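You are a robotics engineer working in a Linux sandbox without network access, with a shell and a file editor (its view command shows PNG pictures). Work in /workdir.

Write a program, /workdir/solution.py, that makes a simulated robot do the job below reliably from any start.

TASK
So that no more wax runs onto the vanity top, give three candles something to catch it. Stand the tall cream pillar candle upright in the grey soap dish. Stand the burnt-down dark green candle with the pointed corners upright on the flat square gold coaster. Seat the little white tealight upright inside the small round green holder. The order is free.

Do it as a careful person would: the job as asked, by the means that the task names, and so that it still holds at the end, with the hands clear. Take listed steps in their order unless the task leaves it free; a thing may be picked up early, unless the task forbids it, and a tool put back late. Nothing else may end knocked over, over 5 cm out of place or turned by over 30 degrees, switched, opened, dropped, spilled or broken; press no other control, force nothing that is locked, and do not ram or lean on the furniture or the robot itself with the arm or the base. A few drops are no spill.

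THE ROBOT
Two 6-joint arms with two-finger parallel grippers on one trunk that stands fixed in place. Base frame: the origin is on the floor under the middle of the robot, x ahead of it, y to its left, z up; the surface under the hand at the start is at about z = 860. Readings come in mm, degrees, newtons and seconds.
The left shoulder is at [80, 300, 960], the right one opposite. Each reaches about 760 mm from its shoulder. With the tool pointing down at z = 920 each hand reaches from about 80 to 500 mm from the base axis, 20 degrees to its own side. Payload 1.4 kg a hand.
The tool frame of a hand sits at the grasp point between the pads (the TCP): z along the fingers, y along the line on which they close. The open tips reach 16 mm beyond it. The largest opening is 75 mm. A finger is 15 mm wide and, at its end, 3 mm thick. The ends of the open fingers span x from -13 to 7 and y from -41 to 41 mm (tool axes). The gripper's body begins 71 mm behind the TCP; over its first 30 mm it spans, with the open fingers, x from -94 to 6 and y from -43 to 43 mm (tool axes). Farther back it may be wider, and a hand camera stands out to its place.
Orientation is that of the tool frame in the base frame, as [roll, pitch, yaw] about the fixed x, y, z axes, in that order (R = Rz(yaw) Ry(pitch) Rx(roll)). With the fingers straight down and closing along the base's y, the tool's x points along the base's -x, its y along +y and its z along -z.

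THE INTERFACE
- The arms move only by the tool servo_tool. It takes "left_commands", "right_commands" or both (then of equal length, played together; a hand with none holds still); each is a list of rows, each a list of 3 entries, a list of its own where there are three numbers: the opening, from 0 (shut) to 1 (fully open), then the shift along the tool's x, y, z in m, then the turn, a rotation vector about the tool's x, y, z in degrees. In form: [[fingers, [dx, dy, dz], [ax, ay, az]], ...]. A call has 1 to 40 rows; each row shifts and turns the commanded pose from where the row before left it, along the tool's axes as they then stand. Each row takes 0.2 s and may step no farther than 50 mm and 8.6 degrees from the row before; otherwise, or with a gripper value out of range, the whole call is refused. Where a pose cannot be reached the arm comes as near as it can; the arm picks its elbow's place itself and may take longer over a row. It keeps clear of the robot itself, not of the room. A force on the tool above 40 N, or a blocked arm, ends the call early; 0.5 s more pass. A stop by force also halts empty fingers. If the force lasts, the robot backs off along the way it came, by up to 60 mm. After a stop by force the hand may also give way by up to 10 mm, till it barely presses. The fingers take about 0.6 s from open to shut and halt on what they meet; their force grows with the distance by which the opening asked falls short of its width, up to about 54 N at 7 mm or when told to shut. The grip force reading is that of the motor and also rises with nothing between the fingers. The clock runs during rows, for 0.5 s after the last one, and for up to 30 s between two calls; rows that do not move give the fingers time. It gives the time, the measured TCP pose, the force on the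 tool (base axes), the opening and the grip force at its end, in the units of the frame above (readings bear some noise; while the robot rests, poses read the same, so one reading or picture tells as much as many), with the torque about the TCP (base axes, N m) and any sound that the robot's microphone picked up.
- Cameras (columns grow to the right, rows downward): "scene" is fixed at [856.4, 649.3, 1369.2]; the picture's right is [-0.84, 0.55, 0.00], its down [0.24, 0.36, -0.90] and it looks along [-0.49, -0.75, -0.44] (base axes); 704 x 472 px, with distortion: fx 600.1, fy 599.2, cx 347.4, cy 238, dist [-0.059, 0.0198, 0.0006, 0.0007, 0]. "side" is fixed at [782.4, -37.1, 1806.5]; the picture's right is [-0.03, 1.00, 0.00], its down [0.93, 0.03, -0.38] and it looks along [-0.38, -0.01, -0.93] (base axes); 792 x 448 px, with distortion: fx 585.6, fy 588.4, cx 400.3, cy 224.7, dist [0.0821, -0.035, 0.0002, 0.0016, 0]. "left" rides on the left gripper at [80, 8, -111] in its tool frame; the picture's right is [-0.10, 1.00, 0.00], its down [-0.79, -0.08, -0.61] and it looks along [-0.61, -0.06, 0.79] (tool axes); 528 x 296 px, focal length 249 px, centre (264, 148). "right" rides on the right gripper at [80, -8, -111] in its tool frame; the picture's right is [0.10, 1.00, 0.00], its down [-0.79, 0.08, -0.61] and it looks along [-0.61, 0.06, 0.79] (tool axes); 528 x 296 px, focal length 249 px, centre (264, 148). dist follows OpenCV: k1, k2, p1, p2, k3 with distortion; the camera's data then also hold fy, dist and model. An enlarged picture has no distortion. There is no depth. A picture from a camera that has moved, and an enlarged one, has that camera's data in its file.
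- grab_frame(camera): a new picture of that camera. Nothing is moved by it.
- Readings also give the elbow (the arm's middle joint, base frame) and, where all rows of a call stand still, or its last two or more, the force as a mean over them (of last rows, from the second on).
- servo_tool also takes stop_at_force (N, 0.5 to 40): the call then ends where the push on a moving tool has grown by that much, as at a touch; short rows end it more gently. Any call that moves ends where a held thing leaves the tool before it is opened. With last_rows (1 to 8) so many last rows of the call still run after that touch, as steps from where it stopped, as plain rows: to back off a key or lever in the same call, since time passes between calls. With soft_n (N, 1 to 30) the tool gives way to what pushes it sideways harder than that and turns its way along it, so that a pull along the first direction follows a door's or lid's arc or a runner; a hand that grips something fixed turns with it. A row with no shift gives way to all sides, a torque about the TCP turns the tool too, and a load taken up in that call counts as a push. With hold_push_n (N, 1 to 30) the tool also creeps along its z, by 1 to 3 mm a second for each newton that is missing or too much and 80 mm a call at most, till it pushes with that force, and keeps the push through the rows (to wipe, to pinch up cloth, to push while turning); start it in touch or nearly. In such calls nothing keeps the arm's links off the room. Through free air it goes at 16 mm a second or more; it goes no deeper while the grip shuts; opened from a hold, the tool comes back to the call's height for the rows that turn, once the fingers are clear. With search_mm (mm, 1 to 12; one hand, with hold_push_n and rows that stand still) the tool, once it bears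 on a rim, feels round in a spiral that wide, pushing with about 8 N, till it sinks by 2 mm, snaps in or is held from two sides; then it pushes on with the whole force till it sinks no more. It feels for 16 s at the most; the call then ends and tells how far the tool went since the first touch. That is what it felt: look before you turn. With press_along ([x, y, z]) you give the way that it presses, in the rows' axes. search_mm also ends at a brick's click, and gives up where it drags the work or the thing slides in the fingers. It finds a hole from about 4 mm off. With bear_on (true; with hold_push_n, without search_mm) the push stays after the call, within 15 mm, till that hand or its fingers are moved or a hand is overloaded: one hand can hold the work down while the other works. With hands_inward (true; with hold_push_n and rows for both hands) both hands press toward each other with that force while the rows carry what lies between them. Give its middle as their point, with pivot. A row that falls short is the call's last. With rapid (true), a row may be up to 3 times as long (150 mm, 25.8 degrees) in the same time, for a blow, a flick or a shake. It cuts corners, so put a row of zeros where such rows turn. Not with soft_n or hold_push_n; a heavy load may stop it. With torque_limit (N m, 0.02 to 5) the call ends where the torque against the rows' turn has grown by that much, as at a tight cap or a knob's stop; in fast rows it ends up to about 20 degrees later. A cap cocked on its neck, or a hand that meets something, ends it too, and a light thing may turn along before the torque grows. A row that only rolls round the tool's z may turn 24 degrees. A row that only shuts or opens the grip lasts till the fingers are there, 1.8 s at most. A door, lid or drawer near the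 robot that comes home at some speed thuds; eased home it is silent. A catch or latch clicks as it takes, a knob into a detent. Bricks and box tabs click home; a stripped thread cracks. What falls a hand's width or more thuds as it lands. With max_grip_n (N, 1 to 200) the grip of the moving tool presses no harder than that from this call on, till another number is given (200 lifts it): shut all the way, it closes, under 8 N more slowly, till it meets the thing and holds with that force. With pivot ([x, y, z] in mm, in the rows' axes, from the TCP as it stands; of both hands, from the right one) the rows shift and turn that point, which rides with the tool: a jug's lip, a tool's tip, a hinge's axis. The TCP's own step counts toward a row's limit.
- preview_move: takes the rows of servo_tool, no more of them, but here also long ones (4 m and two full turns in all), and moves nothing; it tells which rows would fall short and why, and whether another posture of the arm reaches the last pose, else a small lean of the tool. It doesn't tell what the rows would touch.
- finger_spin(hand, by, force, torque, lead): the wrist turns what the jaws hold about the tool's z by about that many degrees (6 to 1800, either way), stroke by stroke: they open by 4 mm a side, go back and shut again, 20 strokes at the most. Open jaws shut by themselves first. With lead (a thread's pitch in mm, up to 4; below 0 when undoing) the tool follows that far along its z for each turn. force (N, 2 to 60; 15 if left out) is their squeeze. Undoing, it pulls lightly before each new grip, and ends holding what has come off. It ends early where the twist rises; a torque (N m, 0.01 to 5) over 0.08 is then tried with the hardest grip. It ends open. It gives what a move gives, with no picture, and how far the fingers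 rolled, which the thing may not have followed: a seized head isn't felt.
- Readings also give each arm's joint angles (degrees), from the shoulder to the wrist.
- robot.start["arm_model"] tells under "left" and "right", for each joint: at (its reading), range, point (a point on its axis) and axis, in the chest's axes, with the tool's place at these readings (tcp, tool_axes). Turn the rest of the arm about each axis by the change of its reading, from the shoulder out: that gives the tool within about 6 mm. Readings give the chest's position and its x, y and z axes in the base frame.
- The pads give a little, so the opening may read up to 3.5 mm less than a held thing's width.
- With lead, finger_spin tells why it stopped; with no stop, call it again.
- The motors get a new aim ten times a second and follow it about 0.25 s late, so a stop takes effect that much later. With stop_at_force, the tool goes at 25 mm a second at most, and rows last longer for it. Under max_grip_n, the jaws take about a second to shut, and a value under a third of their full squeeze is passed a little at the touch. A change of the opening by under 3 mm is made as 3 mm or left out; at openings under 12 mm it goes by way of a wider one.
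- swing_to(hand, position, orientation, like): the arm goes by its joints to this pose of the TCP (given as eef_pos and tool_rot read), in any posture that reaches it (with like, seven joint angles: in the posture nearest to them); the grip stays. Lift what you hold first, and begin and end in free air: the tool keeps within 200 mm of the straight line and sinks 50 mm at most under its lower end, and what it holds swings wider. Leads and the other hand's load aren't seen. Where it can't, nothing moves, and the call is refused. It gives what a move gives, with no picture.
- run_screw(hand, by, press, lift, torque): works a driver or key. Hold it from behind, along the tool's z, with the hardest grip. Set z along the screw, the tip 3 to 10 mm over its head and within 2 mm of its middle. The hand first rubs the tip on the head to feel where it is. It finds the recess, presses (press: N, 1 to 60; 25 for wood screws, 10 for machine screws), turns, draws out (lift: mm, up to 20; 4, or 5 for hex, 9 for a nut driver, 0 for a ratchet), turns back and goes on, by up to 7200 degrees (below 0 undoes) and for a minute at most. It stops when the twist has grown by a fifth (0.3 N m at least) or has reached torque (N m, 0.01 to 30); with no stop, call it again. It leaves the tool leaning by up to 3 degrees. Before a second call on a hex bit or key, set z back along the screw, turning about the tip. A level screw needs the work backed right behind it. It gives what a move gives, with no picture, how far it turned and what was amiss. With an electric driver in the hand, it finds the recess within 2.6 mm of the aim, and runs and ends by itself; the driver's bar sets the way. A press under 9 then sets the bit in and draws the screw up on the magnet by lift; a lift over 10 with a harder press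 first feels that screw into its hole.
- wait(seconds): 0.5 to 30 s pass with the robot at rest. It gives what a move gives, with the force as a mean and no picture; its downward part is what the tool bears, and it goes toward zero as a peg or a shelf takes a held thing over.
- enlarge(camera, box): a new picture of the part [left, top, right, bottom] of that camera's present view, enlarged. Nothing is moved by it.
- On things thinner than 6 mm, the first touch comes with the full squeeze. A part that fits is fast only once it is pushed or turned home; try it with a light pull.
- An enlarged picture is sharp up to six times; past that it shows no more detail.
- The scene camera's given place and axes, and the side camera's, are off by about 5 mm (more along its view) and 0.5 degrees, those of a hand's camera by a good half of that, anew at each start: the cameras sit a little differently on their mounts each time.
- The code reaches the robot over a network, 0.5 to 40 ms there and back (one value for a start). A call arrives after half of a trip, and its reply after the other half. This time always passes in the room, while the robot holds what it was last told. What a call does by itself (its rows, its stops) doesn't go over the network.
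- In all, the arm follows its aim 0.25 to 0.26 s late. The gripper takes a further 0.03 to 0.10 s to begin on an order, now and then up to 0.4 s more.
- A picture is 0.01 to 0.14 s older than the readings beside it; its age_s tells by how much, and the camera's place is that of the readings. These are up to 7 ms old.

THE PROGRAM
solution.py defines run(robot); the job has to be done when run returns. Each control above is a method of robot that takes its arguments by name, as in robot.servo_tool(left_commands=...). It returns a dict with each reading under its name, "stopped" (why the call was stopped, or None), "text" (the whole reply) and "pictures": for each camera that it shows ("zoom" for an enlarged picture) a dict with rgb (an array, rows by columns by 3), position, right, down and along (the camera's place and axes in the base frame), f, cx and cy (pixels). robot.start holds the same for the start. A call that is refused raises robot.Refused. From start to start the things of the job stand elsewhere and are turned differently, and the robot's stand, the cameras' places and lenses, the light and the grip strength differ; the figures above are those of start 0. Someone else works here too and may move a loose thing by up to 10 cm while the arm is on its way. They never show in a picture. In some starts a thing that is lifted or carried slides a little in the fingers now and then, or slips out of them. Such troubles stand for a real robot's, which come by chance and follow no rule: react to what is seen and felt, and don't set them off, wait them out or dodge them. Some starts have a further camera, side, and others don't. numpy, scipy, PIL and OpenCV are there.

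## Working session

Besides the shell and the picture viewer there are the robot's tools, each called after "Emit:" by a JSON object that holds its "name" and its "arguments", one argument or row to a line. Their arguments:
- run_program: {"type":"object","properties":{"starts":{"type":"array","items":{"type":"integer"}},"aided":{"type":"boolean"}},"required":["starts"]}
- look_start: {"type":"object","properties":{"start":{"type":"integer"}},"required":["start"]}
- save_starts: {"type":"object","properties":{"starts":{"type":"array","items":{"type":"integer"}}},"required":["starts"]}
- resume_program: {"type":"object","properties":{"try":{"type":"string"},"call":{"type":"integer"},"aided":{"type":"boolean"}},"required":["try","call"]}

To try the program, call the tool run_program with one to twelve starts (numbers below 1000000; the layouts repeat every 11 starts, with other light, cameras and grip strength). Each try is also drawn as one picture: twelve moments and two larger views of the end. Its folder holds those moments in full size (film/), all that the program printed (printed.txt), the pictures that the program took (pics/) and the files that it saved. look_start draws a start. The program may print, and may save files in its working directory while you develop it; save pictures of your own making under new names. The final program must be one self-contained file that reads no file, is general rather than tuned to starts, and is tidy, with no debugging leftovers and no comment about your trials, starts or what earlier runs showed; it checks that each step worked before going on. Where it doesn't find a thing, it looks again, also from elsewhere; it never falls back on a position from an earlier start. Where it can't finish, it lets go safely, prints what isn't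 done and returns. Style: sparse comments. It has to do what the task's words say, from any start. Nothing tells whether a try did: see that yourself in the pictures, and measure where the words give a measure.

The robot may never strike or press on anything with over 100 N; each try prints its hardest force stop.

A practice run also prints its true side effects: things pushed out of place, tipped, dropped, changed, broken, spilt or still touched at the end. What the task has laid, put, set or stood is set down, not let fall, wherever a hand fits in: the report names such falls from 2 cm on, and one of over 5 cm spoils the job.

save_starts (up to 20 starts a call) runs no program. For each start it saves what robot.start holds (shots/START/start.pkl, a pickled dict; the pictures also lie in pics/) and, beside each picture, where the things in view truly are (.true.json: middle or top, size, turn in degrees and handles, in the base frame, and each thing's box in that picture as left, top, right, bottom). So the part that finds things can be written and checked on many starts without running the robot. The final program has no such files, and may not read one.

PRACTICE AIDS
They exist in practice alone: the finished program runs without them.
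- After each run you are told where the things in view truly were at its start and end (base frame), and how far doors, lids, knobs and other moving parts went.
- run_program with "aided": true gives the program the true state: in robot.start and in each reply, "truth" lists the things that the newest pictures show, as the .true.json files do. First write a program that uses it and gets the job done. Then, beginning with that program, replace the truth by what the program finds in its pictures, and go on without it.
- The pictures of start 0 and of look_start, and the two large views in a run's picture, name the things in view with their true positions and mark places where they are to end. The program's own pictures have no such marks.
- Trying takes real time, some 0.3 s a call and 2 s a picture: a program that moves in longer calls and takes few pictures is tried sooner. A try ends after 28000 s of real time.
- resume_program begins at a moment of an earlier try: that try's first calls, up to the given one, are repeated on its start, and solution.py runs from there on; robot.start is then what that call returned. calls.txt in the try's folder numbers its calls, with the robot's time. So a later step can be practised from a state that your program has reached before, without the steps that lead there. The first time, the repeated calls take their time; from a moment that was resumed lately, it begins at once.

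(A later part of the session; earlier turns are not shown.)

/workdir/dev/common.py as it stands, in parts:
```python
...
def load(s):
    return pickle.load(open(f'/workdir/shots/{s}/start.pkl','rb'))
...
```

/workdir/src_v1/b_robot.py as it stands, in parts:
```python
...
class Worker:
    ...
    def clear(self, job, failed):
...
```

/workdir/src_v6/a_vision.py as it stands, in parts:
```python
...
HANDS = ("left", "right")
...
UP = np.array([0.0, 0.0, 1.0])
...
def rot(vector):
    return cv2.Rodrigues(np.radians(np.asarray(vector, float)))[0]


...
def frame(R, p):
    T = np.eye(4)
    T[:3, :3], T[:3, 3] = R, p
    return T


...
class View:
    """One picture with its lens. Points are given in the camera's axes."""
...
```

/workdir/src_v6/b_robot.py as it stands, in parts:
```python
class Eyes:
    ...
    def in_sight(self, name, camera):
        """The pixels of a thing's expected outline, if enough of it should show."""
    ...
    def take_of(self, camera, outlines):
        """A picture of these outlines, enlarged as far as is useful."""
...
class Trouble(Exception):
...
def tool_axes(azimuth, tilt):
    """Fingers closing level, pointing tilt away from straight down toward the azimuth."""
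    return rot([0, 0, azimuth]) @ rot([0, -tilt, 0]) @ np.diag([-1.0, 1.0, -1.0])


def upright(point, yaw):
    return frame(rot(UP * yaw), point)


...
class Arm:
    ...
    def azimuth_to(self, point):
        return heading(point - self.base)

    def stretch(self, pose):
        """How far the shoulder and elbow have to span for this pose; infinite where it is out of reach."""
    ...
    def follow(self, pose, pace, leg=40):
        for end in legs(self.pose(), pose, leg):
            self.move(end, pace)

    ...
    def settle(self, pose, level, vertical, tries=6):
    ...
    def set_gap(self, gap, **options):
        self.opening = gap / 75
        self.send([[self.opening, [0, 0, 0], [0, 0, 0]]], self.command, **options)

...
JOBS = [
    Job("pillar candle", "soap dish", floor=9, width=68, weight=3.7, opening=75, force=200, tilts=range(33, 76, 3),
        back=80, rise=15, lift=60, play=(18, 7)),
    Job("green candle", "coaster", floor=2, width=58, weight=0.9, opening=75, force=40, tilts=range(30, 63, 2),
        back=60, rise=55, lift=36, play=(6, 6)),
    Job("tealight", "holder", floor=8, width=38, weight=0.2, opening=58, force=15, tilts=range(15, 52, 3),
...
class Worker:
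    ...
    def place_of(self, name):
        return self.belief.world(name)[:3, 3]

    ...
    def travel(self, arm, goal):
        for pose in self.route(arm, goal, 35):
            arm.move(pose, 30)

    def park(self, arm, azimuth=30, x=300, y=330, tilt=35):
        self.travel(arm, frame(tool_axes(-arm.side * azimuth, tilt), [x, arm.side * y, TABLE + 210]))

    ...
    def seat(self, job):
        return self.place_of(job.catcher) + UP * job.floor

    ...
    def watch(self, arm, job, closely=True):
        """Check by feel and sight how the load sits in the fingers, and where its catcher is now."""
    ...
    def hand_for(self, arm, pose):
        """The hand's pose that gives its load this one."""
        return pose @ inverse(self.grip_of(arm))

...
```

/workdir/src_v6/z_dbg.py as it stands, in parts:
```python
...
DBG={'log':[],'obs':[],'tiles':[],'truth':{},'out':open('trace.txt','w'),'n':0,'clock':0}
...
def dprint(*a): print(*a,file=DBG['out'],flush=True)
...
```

View /workdir/dev/v209.png

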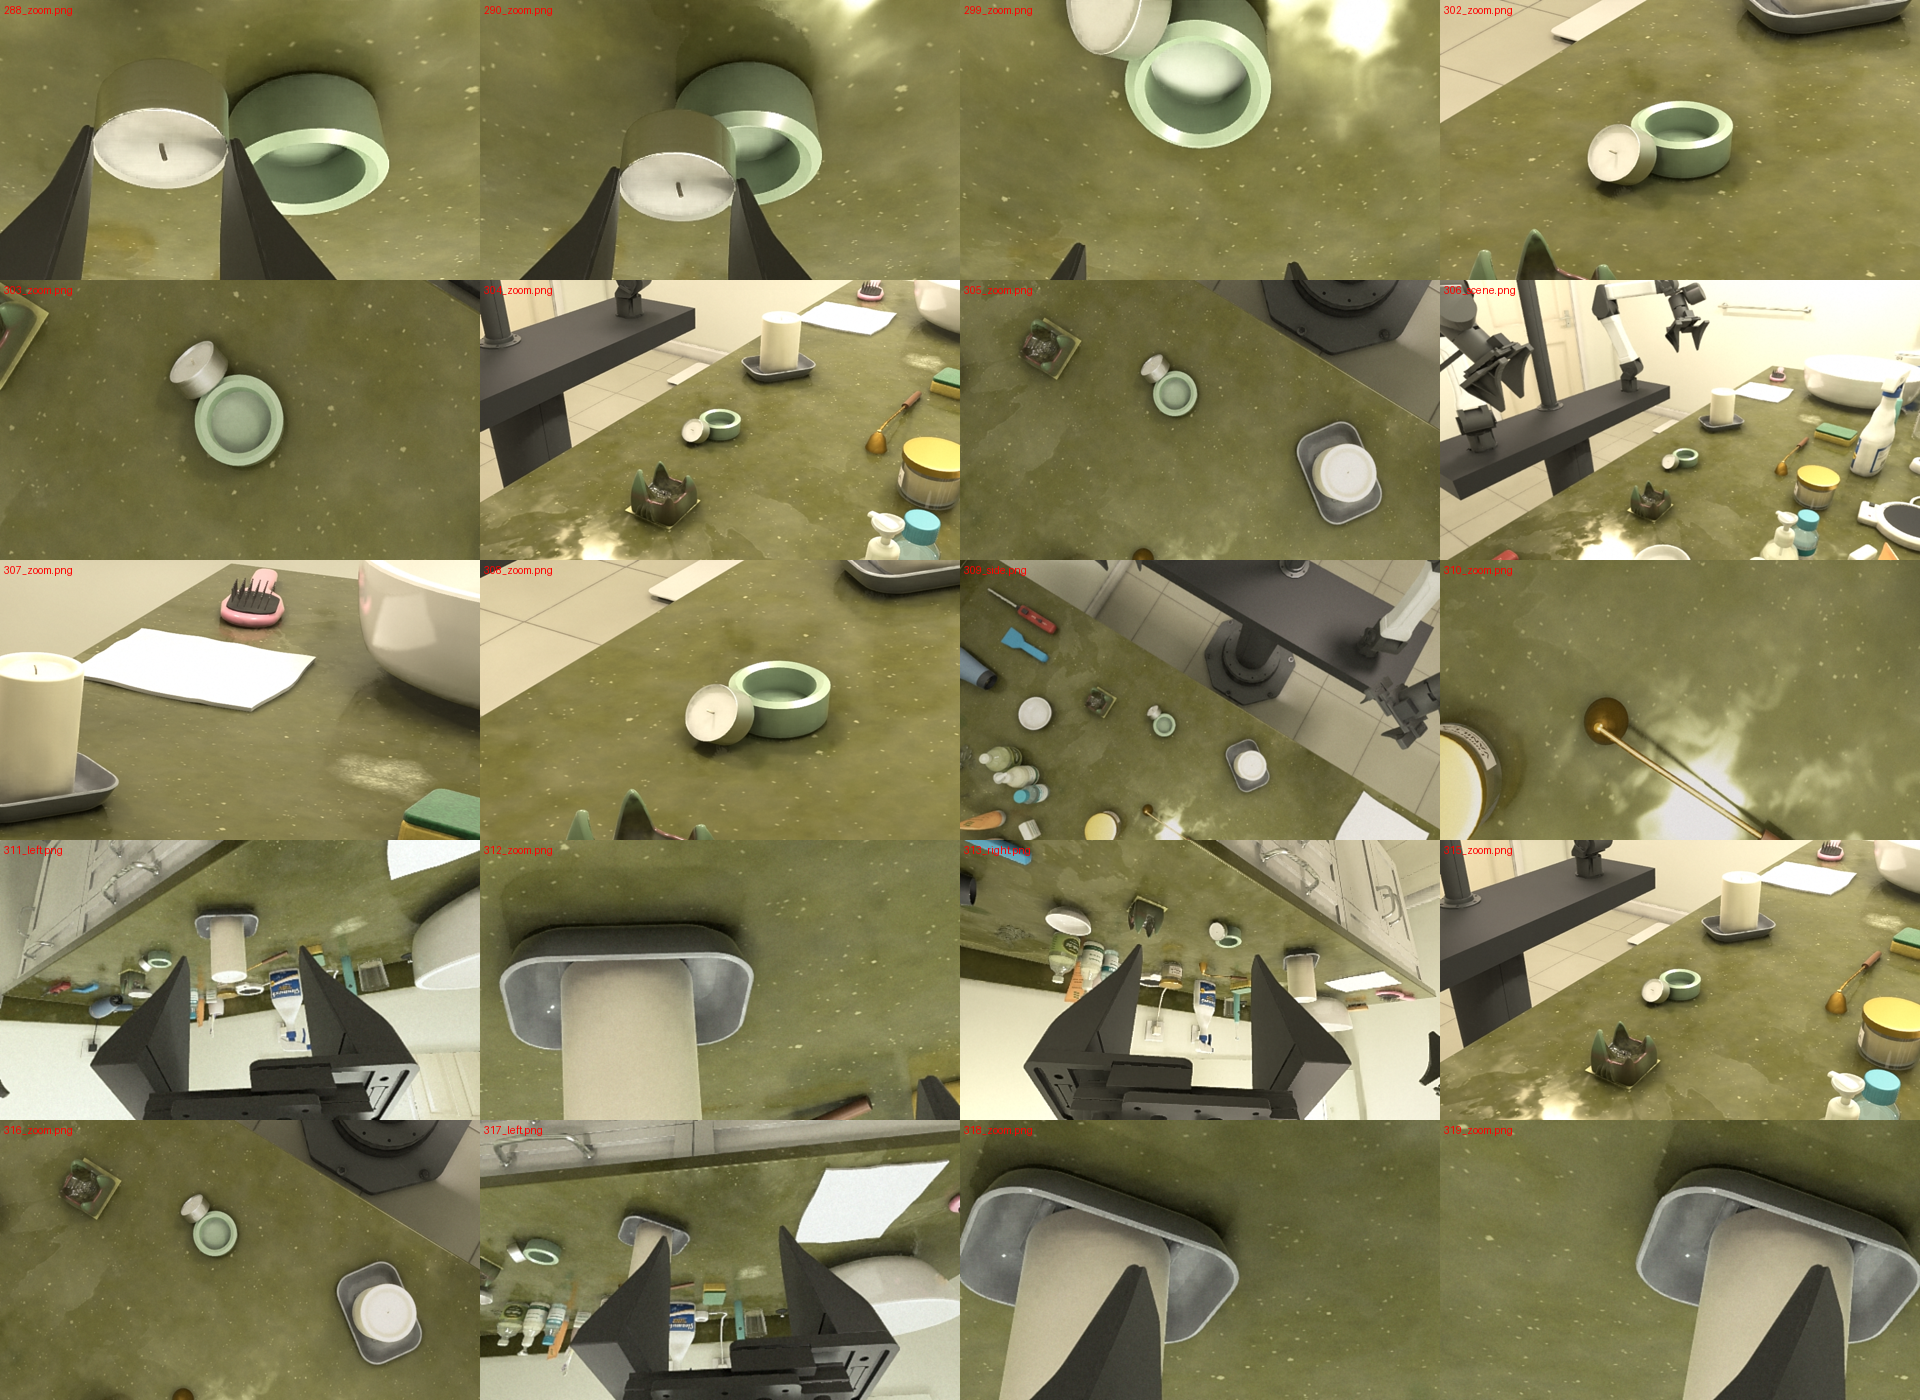

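```bash
cd /workdir; ls shots | sort -n | tr '\n' ' '; python - <<'EOF'
import pickle,glob,json
for s in range(0,22):
    try: st=pickle.load(open(f'/workdir/shots/{s}/start.pkl','rb'))
    except Exception as e: print(s,'none'); continue
    print(s,st['pictures']['scene']['position'],list(st['pictures']))
f=glob.glob('/workdir/shots/0/**/*side*.true.json',recursive=True)[0]
for t in json.load(open(f)) if isinstance(json.load(open(f)),list) else json.load(open(f))['things']:
    if 'tealight' in t['name']: print(t)
EOF
cat dev/ed.py; cat dev/tr.py; cat dev/tiles.py; cat dev/common.py | head -40; nproc
```

```text
0 1 2 3 4 5 6 7 8 9 10 11 12 13 14 15 16 17 18 19 0 [ 856.4  649.3 1369.2] ['scene', 'right', 'left', 'side']
1 [ 731.6  732.9 1362.9] ['scene', 'right', 'left', 'side']
2 [ 956.3 -514.  1381.1] ['scene', 'right', 'left', 'side']
3 [ 717.3  826.8 1218.5] ['scene', 'right', 'left', 'side']
4 [ 871.5  741.7 1284.5] ['scene', 'right', 'left', 'side']
5 [ 895.7  669.7 1200.7] ['scene', 'right', 'left', 'side']
6 [ 786.4  978.4 1490.4] ['scene', 'right', 'left', 'side']
7 [ 906.2  649.2 1232.1] ['scene', 'right', 'left', 'side']
8 [ 745.   718.  1371.8] ['scene', 'right', 'left', 'side']
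9 [ 919.7 1141.7 1434.4] ['scene', 'right', 'left', 'side']
10 [ 900.2  667.6 1190.8] ['scene', 'right', 'left', 'side']
11 [ 910.9 -674.2 1250.4] ['scene', 'right', 'left', 'side']
12 [ 854.1  664.3 1369.3] ['scene', 'right', 'left', 'side']
13 [ 840.7  751.8 1344.1] ['scene', 'right', 'left', 'side']
14 [ 761.2  799.6 1251. ] ['scene', 'right', 'left', 'side']
15 [ 671.8 1121.9 1488.5] ['scene', 'right', 'left', 'side']
16 [ 892.4  635.1 1309.2] ['scene', 'right', 'left', 'side']
17 [ 665.7  683.6 1349.9] ['scene', 'right', 'left', 'side']
18 [ 617.9 1052.8 1508.7] ['scene', 'right', 'left', 'side']
19 [ 746.9  754.2 1281.1] ['scene', 'right', 'left', 'side']
20 none
21 none
{'name': 'tealight', 'centre': [470.0, -287.0, 868.0], 'size': [38.0, 38.0, 17.0], 'yaw': 102.0, 'tilt': 0, 'foot_top_z': [860.0, 877.0], 'box': [247, 253, 272, 269]}
{'name': 'tealight holder', 'top': [552.0, -81.0, 868.0], 'size': [42.0, 42.0], 'yaw': 137.0}
{'name': 'tealight holder', 'centre': [552.0, -81.0, 873.0], 'size': [60.0, 58.0, 26.0], 'yaw': 137.0, 'tilt': 0, 'foot_top_z': [860.0, 886.0], 'box': [360, 288, 397, 328]}
class Ed:
    def __init__(s,f): s.f='/workdir/src/'+f;s.s=open(s.f).read()
    def __call__(s,a,b):
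        assert s.s.count(a)==1,(s.s.count(a),a)
        s.s=s.s.replace(a,b);open(s.f,'w').write(s.s)
    def between(s,a,b,new):
        assert s.s.count(a)==1,(s.s.count(a),a)
        i=s.s.index(a);j=s.s.index(b,i+len(a)) if b else len(s.s)
        s.s=s.s[:i]+new+s.s[j:];open(s.f,'w').write(s.s)
import sys,glob,re
d=glob.glob('/workdir/runs/'+sys.argv[1])[0];L=open(d+'/trace.txt').read().split('\n')
def short(l):
    l=re.sub(r'\s+',' ',l).replace('[ ','[').replace(' ]',']').replace('see ','').replace(' tilt 0','')
    l=re.sub(r'miss \[\S+ \S+ \S+ ','miss [',l);l=re.sub(r' F \[.*',' ',l) if 'F' not in sys.argv else l
    return l[:190]
if len(sys.argv)==2:
    for i,l in enumerate(L):
        if re.search('TROUBLE|MOVED|HANDOFF|search|^joints|TEXT|# attempt|# plan|Trace',l) and not ('search' in l and i<45): print(i,short(l)[:150])
else:
    a=next(i for i,l in enumerate(L) if re.search(sys.argv[2],l)) if not sys.argv[2].isdigit() else int(sys.argv[2])
    for i in range(a,min(len(L),a+int(sys.argv[3]))):
        if len(sys.argv)<5 or sys.argv[4]=='F' or re.search(sys.argv[4],L[i]): print(i,short(L[i]))
import sys,pickle,glob
from common import *
d=glob.glob('/workdir/runs/'+sys.argv[1]+'*')[0] if not sys.argv[1].startswith('/') else sys.argv[1]
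T=pickle.load(open(d+'/tiles.pkl','rb'));idx=[]
for a in sys.argv[2:]:
    if '-' in a: x,y=map(int,a.split('-'));idx+=range(x,y+1)
    else: idx.append(int(a))
save('/tmp/a.png',grid([cv2.imdecode(T[i],1) for i in idx if i<len(T)],8))
import pickle, json, glob, numpy as np, cv2
def load(s):
    return pickle.load(open(f'/workdir/shots/{s}/start.pkl','rb'))
def truth(s):
    out={}
    for f in glob.glob(f'/workdir/shots/{s}/pics/*.true.json'):
        for t in json.load(open(f))['things']:
            n=t['name']+(' top' if 'top' in t and 'centre' not in t else '')
            out[n]=t
    return out
def save(p,rgb): cv2.imwrite(p,cv2.cvtColor(np.ascontiguousarray(rgb),cv2.COLOR_RGB2BGR))
def grid(ims,cols):
    h=max(i.shape[0] for i in ims); w=max(i.shape[1] for i in ims)
    rows=(len(ims)+cols-1)//cols
    G=np.zeros((rows*h,cols*w,3),np.uint8)
    for k,i in enumerate(ims):
        r,c=divmod(k,cols); G[r*h:r*h+i.shape[0],c*w:c*w+i.shape[1]]=i
    return G
2
```

```bash
cd /workdir; cat > dev/z_drop.py <<'EOF'


# ======== forced-drop test (development only)
del JOBS[:2]
_CAM=[856.4,731.6,956.3,717.3,871.5,895.7,786.4,906.2,745.,919.7,900.2,910.9,854.1,840.7,761.2,671.8,892.4,665.7,617.9,746.9]
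_OFF=OFFSETS
_drop={'n':1}
_line_up=Worker.line_up
def _forced(self,arm,job,yaw):
    if _drop['n']:
        _drop['n']-=1
        x=DBG['log'][0][2]['pictures']['scene']['position'][0]
        s=int(np.argmin([abs(c-x) for c in _CAM]))
        d,phi=_OFF[s]
        goal=upright(self.seat(job)+UP*33+rot(UP*phi)@[d,0,0],yaw)
        self.watch(arm,job)
        arm.follow(self.hand_for(arm,goal),6);arm.settle(self.hand_for(arm,goal),1,2)
        arm.set_gap(50)
        print('DROP',s,d,phi);dprint('# DROP',s,d,phi)
        raise Trouble('forced drop')
    return _line_up(self,arm,job,yaw)
Worker.line_up=_forced
_survey=Worker.survey
class _Stop(Exception): pass
def _state(w):
    b=w.belief
    return dict(cov=b.cov.copy(),slot=b.slot,pose=dict(b.pose),parent=dict(b.parent),reading=dict(b.reading),mount=dict(b.mount),slopes=dict(b.slopes),truth=dict(DBG['truth']))
def _surv(self):
    if not _drop['n'] and ONLY_LOOK:
        out=[];e=self.eyes;r=e.robot
        def shoot(cams):
            for cam in cams:
                px=e.in_sight('holder',cam)
                if px is None: continue
                c=px.mean(0);px=c+(px-c)*2.3
                n=len(DBG['log']);_keep.clear()
                e.take_of(cam,[px]);out.append(dict(cam=cam,pic=_keep[-1],**_state(self)))
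        shoot([*e.fixed,*HANDS])
        for arm in self.arms:
            spot=self.place_of('holder')
            pose=frame(tool_axes(arm.azimuth_to(spot),35),spot+UP*110)
            if arm.stretch(pose)<np.inf:
                self.travel(arm,pose);shoot([arm.hand]);self.park(arm)
        pickle.dump(out,open('drop.pkl','wb'))
        print('TRUTH',DBG['truth']['tealight'],DBG['truth']['tealight holder'])
        raise _Stop()
    return _survey(self)
Worker.survey=_surv
_keep=[]
_vi=View.__init__
def _vinit(self,cam,pic): _keep.append(pic);del _keep[:-1];_vi(self,cam,pic)
View.__init__=_vinit
NOSIDE=lambda s:False
EOF
cat > dev/mkdrop.sh <<'EOF'
cd /workdir/src
cat a_vision.py b_robot.py z_dbg.py > ../solution.py
sed "s/OFFSETS/$1/; s/ONLY_LOOK/$2/" ../dev/z_drop.py >> ../solution.py
python -m py_compile ../solution.py && wc -l ../solution.py
EOF
bash dev/mkdrop.sh "[(6,10),(9,100),(12,200),(16,290),(20,45),(24,135),(28,225),(32,315),(35,80),(39,170),(43,260),(47,350)]" True
```

```text
1414 ../solution.py
```

Emit:
{"name": "run_program", "arguments": {
  "starts": [0,1,2,3,4,5,6,7,8,9,10,11],
  "aided": true
}}

```text
start 0: the program ran to its end; ended at 82 s after 78 calls; force stops 0; side effects: tealight tipped; picture: runs/030_start0/film.png
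truly, at the start (base frame, mm): pillar candle middle [652.0, 69.0, 919.0], turned 171.0 degrees; soap dish middle [525.0, 165.0, 872.0], turned 53.0 degrees; burnt-down candle middle [650.0, -132.0, 892.0], turned -90.0 degrees; candle coaster middle [590.0, -270.0, 861.0], turned -90.0 degrees; tealight middle [470.0, -287.0, 868.0], turned 102.0 degrees; tealight holder top [552.0, -81.0, 868.0], turned 137.0 degrees; lighter safety slide middle [490.0, -534.0, 882.0], slid to 0.0 (shut 0.0, open 10.0); tealight holder middle [552.0, -81.0, 873.0], turned 137.0 degrees; candle lighter middle [490.0, -604.0, 870.0], turned -90.0 degrees; face cloth middle [518.0, 548.0, 863.0], its own corners [[425.0, 645.0, 863.0], [419.0, 461.0, 864.0], [605.0, 454.0, 863.0], [610.0, 638.0, 863.0]], 100% lying open; plastic scraper middle [570.0, -535.0, 867.0], turned -90.0 degrees; lighter button middle [490.0, -584.0, 884.0], slid to -0.0 (shut 0.0, open 5.0); small dish middle [705.0, -395.0, 875.0], turned -90.0 degrees; corner cabinet drawer middle [700.0, -555.0, 737.0], slid to 0.0 (shut 0.0, open 615.0); candle snuffer middle [763.0, 90.0, 877.0], turned 88.0 degrees; top vanity drawer middle [701.0, -20.0, 742.0], slid to 0.0 (shut 0.0, open 615.0)
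truly, at the end (base frame, mm): pillar candle middle [652.0, 69.0, 919.0], turned 171.0 degrees; soap dish middle [525.0, 165.0, 872.0], turned 53.0 degrees; burnt-down candle middle [650.0, -132.0, 892.0], turned -90.0 degrees; candle coaster middle [590.0, -270.0, 861.0], turned -90.0 degrees; tealight middle [551.0, -82.0, 887.0], turned 144.0 degrees; tealight holder top [552.0, -81.0, 868.0], turned 137.0 degrees; lighter safety slide middle [490.0, -534.0, 882.0], slid to 0.0 (shut 0.0, open 10.0); candle lighter middle [490.0, -604.0, 870.0], turned -90.0 degrees; lighter button middle [490.0, -584.0, 884.0], slid to -0.0 (shut 0.0, open 5.0); face cloth middle [518.0, 548.0, 863.0], its own corners [[425.0, 645.0, 863.0], [419.0, 461.0, 864.0], [605.0, 454.0, 863.0], [610.0, 638.0, 863.0]], 100% lying open; plastic scraper middle [570.0, -535.0, 867.0], turned -90.0 degrees; tealight holder middle [552.0, -81.0, 873.0], turned 137.0 degrees
truly, parts that move: lighter safety slide slides from 0 (shut) to 10 (open) mm: 0 at the start, 0 to 0 on the way, 0 at the end; lighter button slides from 0 (shut) to 5 (open) mm: -0 at the start, -0 to -0 on the way, -0 at the end; corner cabinet drawer slides from 0 (shut) to 615 (open) mm: 0 at the start, 0 to 0 on the way, 0 at the end; top vanity drawer slides from 0 (shut) to 615 (open) mm: 0 at the start, 0 to 0 on the way, 0 at the end; soap pump slides from 0 (shut) to 9 (open) mm: -0 at the start, -0 to -0 on the way, -0 at the end; second vanity drawer slides from 0 (shut) to 615 (open) mm: 0 at the start, 0 to 0 on the way, 0 at the end
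DROP 0 6 10
Hitch: forced drop
TRUTH {'name': 'tealight', 'centre': [551.0, -82.0, 887.0], 'size': [38.0, 38.0, 17.0], 'yaw': 144.0, 'tilt': 90, 'foot_top_z': [861.0, 913.0]} {'name': 'tealight holder', 'centre': [552.0, -81.0, 873.0], 'size': [60.0, 58.0, 26.0], 'yaw': 137.0, 'tilt': 0, 'foot_top_z': [860.0, 886.0]}
Traceback (most recent call last):
  File "solution.py", line 1354, in run
    try: _run(Rec(robot))
         ~~~~^^^^^^^^^^^^
  File "solution.py", line 1258, in run
    worker.tries(worker.work)
    ~~~~~~~~~~~~^^^^^^^^^^^^^
  File "solution.py", line 1219, in tries
    step(*arguments)
    ~~~~^^^^^^^^^^^^
  File "solution.py", line 1253, in work
    self.survey()
    ~~~~~~~~~~~^^
  File "solution.py", line 1407, in _surv
    raise _Stop()
<run_path>._Stop
calls 78 pics 47 clock 81.9 cpu 22

start 1: the program ran to its end; ended at 131 s after 123 calls; force stops 0; side effects: tealight tipped; picture: runs/030_start1/film.png
truly, at the start (base frame, mm): pillar candle middle [586.0, 113.0, 919.0], turned -100.0 degrees; soap dish middle [543.0, 306.0, 872.0], turned 87.0 degrees; burnt-down candle middle [600.0, -32.0, 892.0], turned -90.0 degrees; candle coaster middle [540.0, -170.0, 861.0], turned -90.0 degrees; tealight middle [500.0, -69.0, 868.0], turned 107.0 degrees; tealight holder top [493.0, 98.0, 868.0], turned -11.0 degrees; lighter safety slide middle [440.0, -434.0, 882.0], slid to 0.0 (shut 0.0, open 10.0); candle lighter middle [440.0, -504.0, 870.0], turned -90.0 degrees; plastic scraper middle [520.0, -435.0, 867.0], turned -90.0 degrees; lighter button middle [440.0, -484.0, 884.0], slid to -0.0 (shut 0.0, open 5.0); tealight holder middle [493.0, 98.0, 873.0], turned -11.0 degrees; small dish middle [655.0, -295.0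, 875.0], turned -90.0 degrees; corner cabinet drawer middle [650.0, -455.0, 737.0], slid to 0.0 (shut 0.0, open 615.0); candle snuffer middle [713.0, 190.0, 877.0], turned 88.0 degrees; face cloth middle [468.0, 648.0, 863.0], its own corners [[375.0, 745.0, 863.0], [369.0, 561.0, 864.0], [555.0, 554.0, 863.0], [560.0, 738.0, 863.0]], 100% lying open; top vanity drawer middle [651.0, 80.0, 742.0], slid to 0.0 (shut 0.0, open 615.0)
truly, at the end (base frame, mm): pillar candle middle [586.0, 113.0, 919.0], turned -100.0 degrees; soap dish middle [543.0, 306.0, 872.0], turned 87.0 degrees; burnt-down candle middle [600.0, -32.0, 892.0], turned -90.0 degrees; candle coaster middle [540.0, -170.0, 861.0], turned -90.0 degrees; tealight middle [492.0, 98.0, 887.0], turned -166.0 degrees; tealight holder top [493.0, 98.0, 868.0], turned -11.0 degrees; lighter safety slide middle [440.0, -434.0, 882.0], slid to 0.0 (shut 0.0, open 10.0); candle lighter middle [440.0, -504.0, 870.0], turned -90.0 degrees; lighter button middle [440.0, -484.0, 884.0], slid to -0.0 (shut 0.0, open 5.0); plastic scraper middle [520.0, -435.0, 867.0], turned -90.0 degrees; tealight holder middle [493.0, 98.0, 873.0], turned -11.0 degrees; small dish middle [655.0, -295.0, 875.0], turned -90.0 degrees; face cloth middle [468.0, 648.0, 863.0], its own corners [[375.0, 745.0, 863.0], [369.0, 561.0, 864.0], [555.0, 554.0, 863.0], [560.0, 738.0, 863.0]], 100% lying open; vanity light switch middle [150.0, -735.0, 1175.0], turned to 25.0 degrees (shut -25.0, open 25.0)
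truly, parts that move: lighter safety slide slides from 0 (shut) to 10 (open) mm: 0 at the start, 0 to 0 on the way, 0 at the end; lighter button slides from 0 (shut) to 5 (open) mm: -0 at the start, -0 to -0 on the way, -0 at the end; corner cabinet drawer slides from 0 (shut) to 615 (open) mm: 0 at the start, 0 to 0 on the way, 0 at the end; top vanity drawer slides from 0 (shut) to 615 (open) mm: 0 at the start, 0 to 0 on the way, 0 at the end; cool shot button slides from 0 (shut) to 4 (open) mm: -0 at the start, -0 to -0 on the way, -0 at the end; vanity light switch turns from -25 (shut) to 25 (open) degrees: 25 at the start, 25 to 25 on the way, 25 at the end; second vanity drawer slides from 0 (shut) to 615 (open) mm: 0 at the start, 0 to 0 on the way, 0 at the end
DROP 1 9 100
Hitch: forced drop
TRUTH {'name': 'tealight', 'centre': [492.0, 98.0, 887.0], 'size': [38.0, 38.0, 17.0], 'yaw': -166.0, 'tilt': 90, 'foot_top_z': [865.0, 909.0]} {'name': 'tealight holder', 'centre': [493.0, 98.0, 873.0], 'size': [60.0, 58.0, 26.0], 'yaw': -11.0, 'tilt': 0, 'foot_top_z': [860.0, 886.0]}
Traceback (most recent call last):
  File "solution.py", line 1354, in run
    try: _run(Rec(robot))
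         ~~~~^^^^^^^^^^^^
  File "solution.py", line 1258, in run
    worker.tries(worker.work)
    ~~~~~~~~~~~~^^^^^^^^^^^^^
  File "solution.py", line 1219, in tries
    step(*arguments)
    ~~~~^^^^^^^^^^^^
  File "solution.py", line 1253, in work
    self.survey()
    ~~~~~~~~~~~^^
  File "solution.py", line 1407, in _surv
    raise _Stop()
<run_path>._Stop
calls 123 pics 80 clock 131.1 cpu 51

start 2: the program ran to its end; ended at 120 s after 102 calls; force stops 0; side effects: tealight tipped; picture: runs/030_start2/film.png
truly, at the start (base frame, mm): pillar candle middle [617.0, 147.0, 919.0], turned 16.0 degrees; soap dish middle [480.0, 365.0, 872.0], turned 75.0 degrees; burnt-down candle middle [600.0, 18.0, 892.0], turned -90.0 degrees; candle coaster middle [540.0, -120.0, 861.0], turned -90.0 degrees; tealight middle [476.0, -37.0, 868.0], turned 27.0 degrees; tealight holder top [462.0, 138.0, 868.0], turned 155.0 degrees; lighter safety slide middle [440.0, -384.0, 882.0], slid to 0.0 (shut 0.0, open 10.0); candle lighter middle [440.0, -454.0, 870.0], turned -90.0 degrees; lighter button middle [440.0, -434.0, 884.0], slid to -0.0 (shut 0.0, open 5.0); plastic scraper middle [520.0, -385.0, 867.0], turned -90.0 degrees; tealight holder middle [462.0, 138.0, 873.0], turned 155.0 degrees; small dish middle [655.0, -245.0, 875.0], turned -90.0 degrees; corner cabinet drawer middle [650.0, -405.0, 737.0], slid to 0.0 (shut 0.0, open 615.0); candle snuffer middle [713.0, 240.0, 877.0], turned 88.0 degrees; hair dryer middle [716.0, -489.0, 883.0], turned -90.0 degrees; top vanity drawer middle [651.0, 130.0, 742.0], slid to 0.0 (shut 0.0, open 615.0)
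truly, at the end (base frame, mm): pillar candle middle [617.0, 147.0, 919.0], turned 16.0 degrees; soap dish middle [480.0, 365.0, 872.0], turned 75.0 degrees; burnt-down candle middle [600.0, 18.0, 892.0], turned -90.0 degrees; candle coaster middle [540.0, -120.0, 861.0], turned -90.0 degrees; tealight middle [464.0, 138.0, 888.0], turned 38.0 degrees; tealight holder top [462.0, 138.0, 868.0], turned 155.0 degrees; lighter safety slide middle [440.0, -384.0, 882.0], slid to 0.0 (shut 0.0, open 10.0); lighter button middle [440.0, -434.0, 884.0], slid to -0.0 (shut 0.0, open 5.0); candle lighter middle [440.0, -454.0, 870.0], turned -90.0 degrees; plastic scraper middle [520.0, -385.0, 867.0], turned -90.0 degrees; tealight holder middle [462.0, 138.0, 873.0], turned 155.0 degrees; small dish middle [655.0, -245.0, 875.0], turned -90.0 degrees; hair dryer middle [716.0, -489.0, 883.0], turned -90.0 degrees
truly, parts that move: lighter safety slide slides from 0 (shut) to 10 (open) mm: 0 at the start, 0 to 0 on the way, 0 at the end; lighter button slides from 0 (shut) to 5 (open) mm: -0 at the start, -0 to -0 on the way, -0 at the end; corner cabinet drawer slides from 0 (shut) to 615 (open) mm: 0 at the start, 0 to 0 on the way, 0 at the end; top vanity drawer slides from 0 (shut) to 615 (open) mm: 0 at the start, 0 to 0 on the way, 0 at the end; cool shot button slides from 0 (shut) to 4 (open) mm: -0 at the start, -0 to -0 on the way, -0 at the end; hair dryer switch slides from 0 (shut) to 28 (open) mm: 0 at the start, 0 to 0 on the way, 0 at the end; second vanity drawer slides from 0 (shut) to 615 (open) mm: 0 at the start, 0 to 0 on the way, 0 at the end
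Hitch: the left hand doesn't see the tealight where it was
DROP 2 12 200
Hitch: forced drop
TRUTH {'name': 'tealight', 'centre': [464.0, 138.0, 888.0], 'size': [38.0, 38.0, 17.0], 'yaw': 38.0, 'tilt': 70, 'foot_top_z': [865.0, 911.0]} {'name': 'tealight holder', 'centre': [462.0, 138.0, 873.0], 'size': [60.0, 58.0, 26.0], 'yaw': 155.0, 'tilt': 0, 'foot_top_z': [860.0, 886.0]}
Traceback (most recent call last):
  File "solution.py", line 1354, in run
    try: _run(Rec(robot))
         ~~~~^^^^^^^^^^^^
  File "solution.py", line 1258, in run
    worker.tries(worker.work)
    ~~~~~~~~~~~~^^^^^^^^^^^^^
  File "solution.py", line 1219, in tries
    step(*arguments)
    ~~~~^^^^^^^^^^^^
  File "solution.py", line 1253, in work
    self.survey()
    ~~~~~~~~~~~^^
  File "solution.py", line 1407, in _surv
    raise _Stop()
<run_path>._Stop
calls 102 pics 57 clock 120.3 cpu 37

start 3: the program ran to its end; ended at 104 s after 97 calls; force stops 0; side effects: none; picture: runs/030_start3/film.png
truly, at the start (base frame, mm): pillar candle middle [617.0, 230.0, 919.0], turned 68.0 degrees; soap dish middle [412.0, 340.0, 872.0], turned 60.0 degrees; burnt-down candle middle [600.0, 18.0, 892.0], turned -90.0 degrees; candle coaster middle [540.0, -120.0, 861.0], turned -90.0 degrees; tealight middle [433.0, 9.0, 868.0], turned -47.0 degrees; tealight holder top [410.0, 114.0, 868.0], turned -121.0 degrees; lighter safety slide middle [440.0, -384.0, 882.0], slid to 0.0 (shut 0.0, open 10.0); candle lighter middle [440.0, -454.0, 870.0], turned -90.0 degrees; lighter button middle [440.0, -434.0, 884.0], slid to -0.0 (shut 0.0, open 5.0); plastic scraper middle [520.0, -385.0, 867.0], turned -90.0 degrees; tealight holder middle [410.0, 114.0, 873.0], turned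 -121.0 degrees; small dish middle [655.0, -245.0, 875.0], turned -90.0 degrees; corner cabinet drawer middle [650.0, -405.0, 737.0], slid to 0.0 (shut 0.0, open 615.0); hair dryer middle [716.0, -489.0, 883.0], turned -90.0 degrees; cool shot button middle [701.0, -508.0, 887.0], slid to -0.0 (shut 0.0, open 4.0); hair dryer switch middle [712.0, -529.0, 907.0], slid to 0.0 (shut 0.0, open 28.0)
truly, at the end (base frame, mm): pillar candle middle [617.0, 230.0, 919.0], turned 68.0 degrees; soap dish middle [412.0, 340.0, 872.0], turned 60.0 degrees; burnt-down candle middle [600.0, 18.0, 892.0], turned -90.0 degrees; candle coaster middle [540.0, -120.0, 861.0], turned -90.0 degrees; tealight middle [418.0, 97.0, 895.0], turned -37.0 degrees; tealight holder top [410.0, 114.0, 868.0], turned -121.0 degrees; lighter safety slide middle [440.0, -384.0, 882.0], slid to 0.0 (shut 0.0, open 10.0); lighter button middle [440.0, -434.0, 884.0], slid to -0.0 (shut 0.0, open 5.0); candle lighter middle [440.0, -454.0, 870.0], turned -90.0 degrees; plastic scraper middle [520.0, -385.0, 867.0], turned -90.0 degrees; tealight holder middle [410.0, 114.0, 873.0], turned -121.0 degrees; small dish middle [655.0, -245.0, 875.0], turned -90.0 degrees; hair dryer middle [716.0, -489.0, 883.0], turned -90.0 degrees
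truly, parts that move: lighter safety slide slides from 0 (shut) to 10 (open) mm: 0 at the start, 0 to 0 on the way, 0 at the end; lighter button slides from 0 (shut) to 5 (open) mm: -0 at the start, -0 to -0 on the way, -0 at the end; corner cabinet drawer slides from 0 (shut) to 615 (open) mm: 0 at the start, 0 to 0 on the way, 0 at the end; cool shot button slides from 0 (shut) to 4 (open) mm: -0 at the start, -0 to -0 on the way, -0 at the end; hair dryer switch slides from 0 (shut) to 28 (open) mm: 0 at the start, 0 to 0 on the way, 0 at the end; top vanity drawer slides from 0 (shut) to 615 (open) mm: 0 at the start, 0 to 0 on the way, 0 at the end; second vanity drawer slides from 0 (shut) to 615 (open) mm: 0 at the start, 0 to 0 on the way, 0 at the end
DROP 3 16 290
Hitch: forced drop
TRUTH {'name': 'tealight', 'centre': [418.0, 97.0, 895.0], 'size': [38.0, 38.0, 17.0], 'yaw': -37.0, 'tilt': 0, 'foot_top_z': [886.0, 903.0]} {'name': 'tealight holder', 'centre': [410.0, 114.0, 873.0], 'size': [60.0, 58.0, 26.0], 'yaw': -121.0, 'tilt': 0, 'foot_top_z': [860.0, 886.0]}
Traceback (most recent call last):
  File "solution.py", line 1354, in run
    try: _run(Rec(robot))
         ~~~~^^^^^^^^^^^^
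  File "solution.py", line 1258, in run
    worker.tries(worker.work)
    ~~~~~~~~~~~~^^^^^^^^^^^^^
  File "solution.py", line 1219, in tries
    step(*arguments)
    ~~~~^^^^^^^^^^^^
  File "solution.py", line 1253, in work
    self.survey()
    ~~~~~~~~~~~^^
  File "solution.py", line 1407, in _surv
    raise _Stop()
<run_path>._Stop
calls 97 pics 62 clock 104.0 cpu 36

start 4: the program ran to its end; ended at 91 s after 79 calls; force stops 0; side effects: none; picture: runs/030_start4/film.png
truly, at the start (base frame, mm): pillar candle middle [683.0, 252.0, 919.0], turned 4.0 degrees; soap dish middle [555.0, 312.0, 872.0], turned -101.0 degrees; burnt-down candle middle [650.0, -32.0, 892.0], turned -90.0 degrees; candle coaster middle [590.0, -170.0, 861.0], turned -90.0 degrees; tealight middle [498.0, -106.0, 868.0], turned -24.0 degrees; tealight holder top [512.0, 16.0, 868.0], turned 90.0 degrees; lighter safety slide middle [490.0, -434.0, 882.0], slid to 0.0 (shut 0.0, open 10.0); candle lighter middle [490.0, -504.0, 870.0], turned -90.0 degrees; lighter button middle [490.0, -484.0, 884.0], slid to -0.0 (shut 0.0, open 5.0); plastic scraper middle [570.0, -435.0, 867.0], turned -90.0 degrees; tealight holder middle [512.0, 16.0, 873.0], turned 90.0 degrees; small dish middle [705.0, -295.0, 875.0], turned -90.0 degrees; face cloth middle [518.0, 648.0, 863.0], its own corners [[425.0, 745.0, 863.0], [419.0, 561.0, 864.0], [605.0, 554.0, 863.0], [610.0, 738.0, 863.0]], 100% lying open; corner cabinet drawer middle [700.0, -455.0, 737.0], slid to 0.0 (shut 0.0, open 615.0); candle snuffer middle [763.0, 190.0, 877.0], turned 88.0 degrees; top vanity drawer middle [701.0, 80.0, 742.0], slid to 0.0 (shut 0.0, open 615.0)
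truly, at the end (base frame, mm): pillar candle middle [683.0, 252.0, 919.0], turned 4.0 degrees; soap dish middle [555.0, 312.0, 872.0], turned -101.0 degrees; burnt-down candle middle [650.0, -32.0, 892.0], turned -90.0 degrees; candle coaster middle [590.0, -170.0, 861.0], turned -90.0 degrees; tealight middle [526.0, 30.0, 895.0], turned -12.0 degrees; tealight holder top [512.0, 16.0, 868.0], turned 90.0 degrees; candle lighter middle [490.0, -504.0, 870.0], turned -90.0 degrees; lighter button middle [490.0, -484.0, 884.0], slid to -0.0 (shut 0.0, open 5.0); plastic scraper middle [570.0, -435.0, 867.0], turned -90.0 degrees; face cloth middle [518.0, 648.0, 863.0], its own corners [[425.0, 745.0, 863.0], [419.0, 561.0, 864.0], [605.0, 554.0, 863.0], [610.0, 738.0, 863.0]], 100% lying open; tealight holder middle [512.0, 16.0, 873.0], turned 90.0 degrees; vanity light switch middle [200.0, -735.0, 1175.0], turned to 25.0 degrees (shut -25.0, open 25.0)
truly, parts that move: lighter safety slide slides from 0 (shut) to 10 (open) mm: 0 at the start, 0 to 0 on the way, 0 at the end; lighter button slides from 0 (shut) to 5 (open) mm: -0 at the start, -0 to -0 on the way, -0 at the end; corner cabinet drawer slides from 0 (shut) to 615 (open) mm: 0 at the start, 0 to 0 on the way, 0 at the end; top vanity drawer slides from 0 (shut) to 615 (open) mm: 0 at the start, 0 to 0 on the way, 0 at the end; cool shot button slides from 0 (shut) to 4 (open) mm: -0 at the start, -0 to -0 on the way, -0 at the end; vanity light switch turns from -25 (shut) to 25 (open) degrees: 25 at the start, 25 to 25 on the way, 25 at the end; soap pump slides from 0 (shut) to 9 (open) mm: -0 at the start, -0 to -0 on the way, -0 at the end; second vanity drawer slides from 0 (shut) to 615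 (open) mm: 0 at the start, 0 to 0 on the way, 0 at the end
DROP 4 20 45
Hitch: forced drop
TRUTH {'name': 'tealight', 'centre': [526.0, 30.0, 895.0], 'size': [38.0, 38.0, 17.0], 'yaw': -12.0, 'tilt': 0, 'foot_top_z': [886.0, 903.0]} {'name': 'tealight holder', 'centre': [512.0, 16.0, 873.0], 'size': [60.0, 58.0, 26.0], 'yaw': 90.0, 'tilt': 0, 'foot_top_z': [860.0, 886.0]}
Traceback (most recent call last):
  File "solution.py", line 1354, in run
    try: _run(Rec(robot))
         ~~~~^^^^^^^^^^^^
  File "solution.py", line 1258, in run
    worker.tries(worker.work)
    ~~~~~~~~~~~~^^^^^^^^^^^^^
  File "solution.py", line 1219, in tries
    step(*arguments)
    ~~~~^^^^^^^^^^^^
  File "solution.py", line 1253, in work
    self.survey()
    ~~~~~~~~~~~^^
  File "solution.py", line 1407, in _surv
    raise _Stop()
<run_path>._Stop
calls 79 pics 43 clock 91.1 cpu 22

start 5: the program ran to its end; ended at 92 s after 82 calls; force stops 0; side effects: none; picture: runs/030_start5/film.png
truly, at the start (base frame, mm): pillar candle middle [625.0, 158.0, 919.0], turned -75.0 degrees; soap dish middle [434.0, 319.0, 872.0], turned -9.0 degrees; burnt-down candle middle [600.0, -32.0, 892.0], turned -90.0 degrees; candle coaster middle [540.0, -170.0, 861.0], turned -90.0 degrees; tealight middle [457.0, 69.0, 868.0], turned -150.0 degrees; tealight holder top [378.0, 89.0, 868.0], turned -174.0 degrees; lighter safety slide middle [440.0, -434.0, 882.0], slid to 0.0 (shut 0.0, open 10.0); candle lighter middle [440.0, -504.0, 870.0], turned -90.0 degrees; plastic scraper middle [520.0, -435.0, 867.0], turned -90.0 degrees; lighter button middle [440.0, -484.0, 884.0], slid to -0.0 (shut 0.0, open 5.0); tealight holder middle [378.0, 89.0, 873.0], turned -174.0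 degrees; small dish middle [655.0, -295.0, 875.0], turned -90.0 degrees; corner cabinet drawer middle [650.0, -455.0, 737.0], slid to 0.0 (shut 0.0, open 615.0); hair dryer middle [716.0, -539.0, 883.0], turned -90.0 degrees; face cloth middle [468.0, 648.0, 863.0], its own corners [[375.0, 745.0, 863.0], [369.0, 561.0, 864.0], [555.0, 554.0, 863.0], [560.0, 738.0, 863.0]], 100% lying open; bath oil bottle middle [789.0, -291.0, 919.0], turned -125.0 degrees
truly, at the end (base frame, mm): pillar candle middle [625.0, 158.0, 919.0], turned -75.0 degrees; soap dish middle [434.0, 319.0, 872.0], turned -9.0 degrees; burnt-down candle middle [600.0, -32.0, 892.0], turned -90.0 degrees; candle coaster middle [540.0, -170.0, 861.0], turned -90.0 degrees; tealight middle [359.0, 104.0, 895.0], turned -154.0 degrees; tealight holder top [378.0, 89.0, 868.0], turned -174.0 degrees; candle lighter middle [440.0, -504.0, 870.0], turned -90.0 degrees; lighter button middle [440.0, -484.0, 884.0], slid to -0.0 (shut 0.0, open 5.0); tealight holder middle [378.0, 89.0, 873.0], turned -174.0 degrees; plastic scraper middle [520.0, -435.0, 867.0], turned -90.0 degrees; small dish middle [655.0, -295.0, 875.0], turned -90.0 degrees; face cloth middle [468.0, 648.0, 863.0], its own corners [[375.0, 745.0, 863.0], [369.0, 561.0, 864.0], [555.0, 554.0, 863.0], [560.0, 738.0, 863.0]], 100% lying open
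truly, parts that move: lighter safety slide slides from 0 (shut) to 10 (open) mm: 0 at the start, 0 to 0 on the way, 0 at the end; lighter button slides from 0 (shut) to 5 (open) mm: -0 at the start, -0 to -0 on the way, -0 at the end; corner cabinet drawer slides from 0 (shut) to 615 (open) mm: 0 at the start, 0 to 0 on the way, 0 at the end; cool shot button slides from 0 (shut) to 4 (open) mm: -0 at the start, -0 to -0 on the way, -0 at the end; top vanity drawer slides from 0 (shut) to 615 (open) mm: 0 at the start, 0 to 0 on the way, 0 at the end; second vanity drawer slides from 0 (shut) to 615 (open) mm: 0 at the start, 0 to 0 on the way, 0 at the end
DROP 5 24 135
Hitch: forced drop
TRUTH {'name': 'tealight', 'centre': [359.0, 104.0, 895.0], 'size': [38.0, 38.0, 17.0], 'yaw': -154.0, 'tilt': 2, 'foot_top_z': [885.0, 904.0]} {'name': 'tealight holder', 'centre': [378.0, 89.0, 873.0], 'size': [60.0, 58.0, 26.0], 'yaw': -174.0, 'tilt': 0, 'foot_top_z': [860.0, 886.0]}
Traceback (most recent call last):
  File "solution.py", line 1354, in run
    try: _run(Rec(robot))
         ~~~~^^^^^^^^^^^^
  File "solution.py", line 1258, in run
    worker.tries(worker.work)
    ~~~~~~~~~~~~^^^^^^^^^^^^^
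  File "solution.py", line 1219, in tries
    step(*arguments)
    ~~~~^^^^^^^^^^^^
  File "solution.py", line 1253, in work
    self.survey()
    ~~~~~~~~~~~^^
  File "solution.py", line 1407, in _surv
    raise _Stop()
<run_path>._Stop
calls 82 pics 49 clock 92.5 cpu 28

start 6: the program ran to its end; ended at 105 s after 99 calls; force stops 0; side effects: tealight tipped; tealight was dropped, not set down; picture: runs/030_start6/film.png
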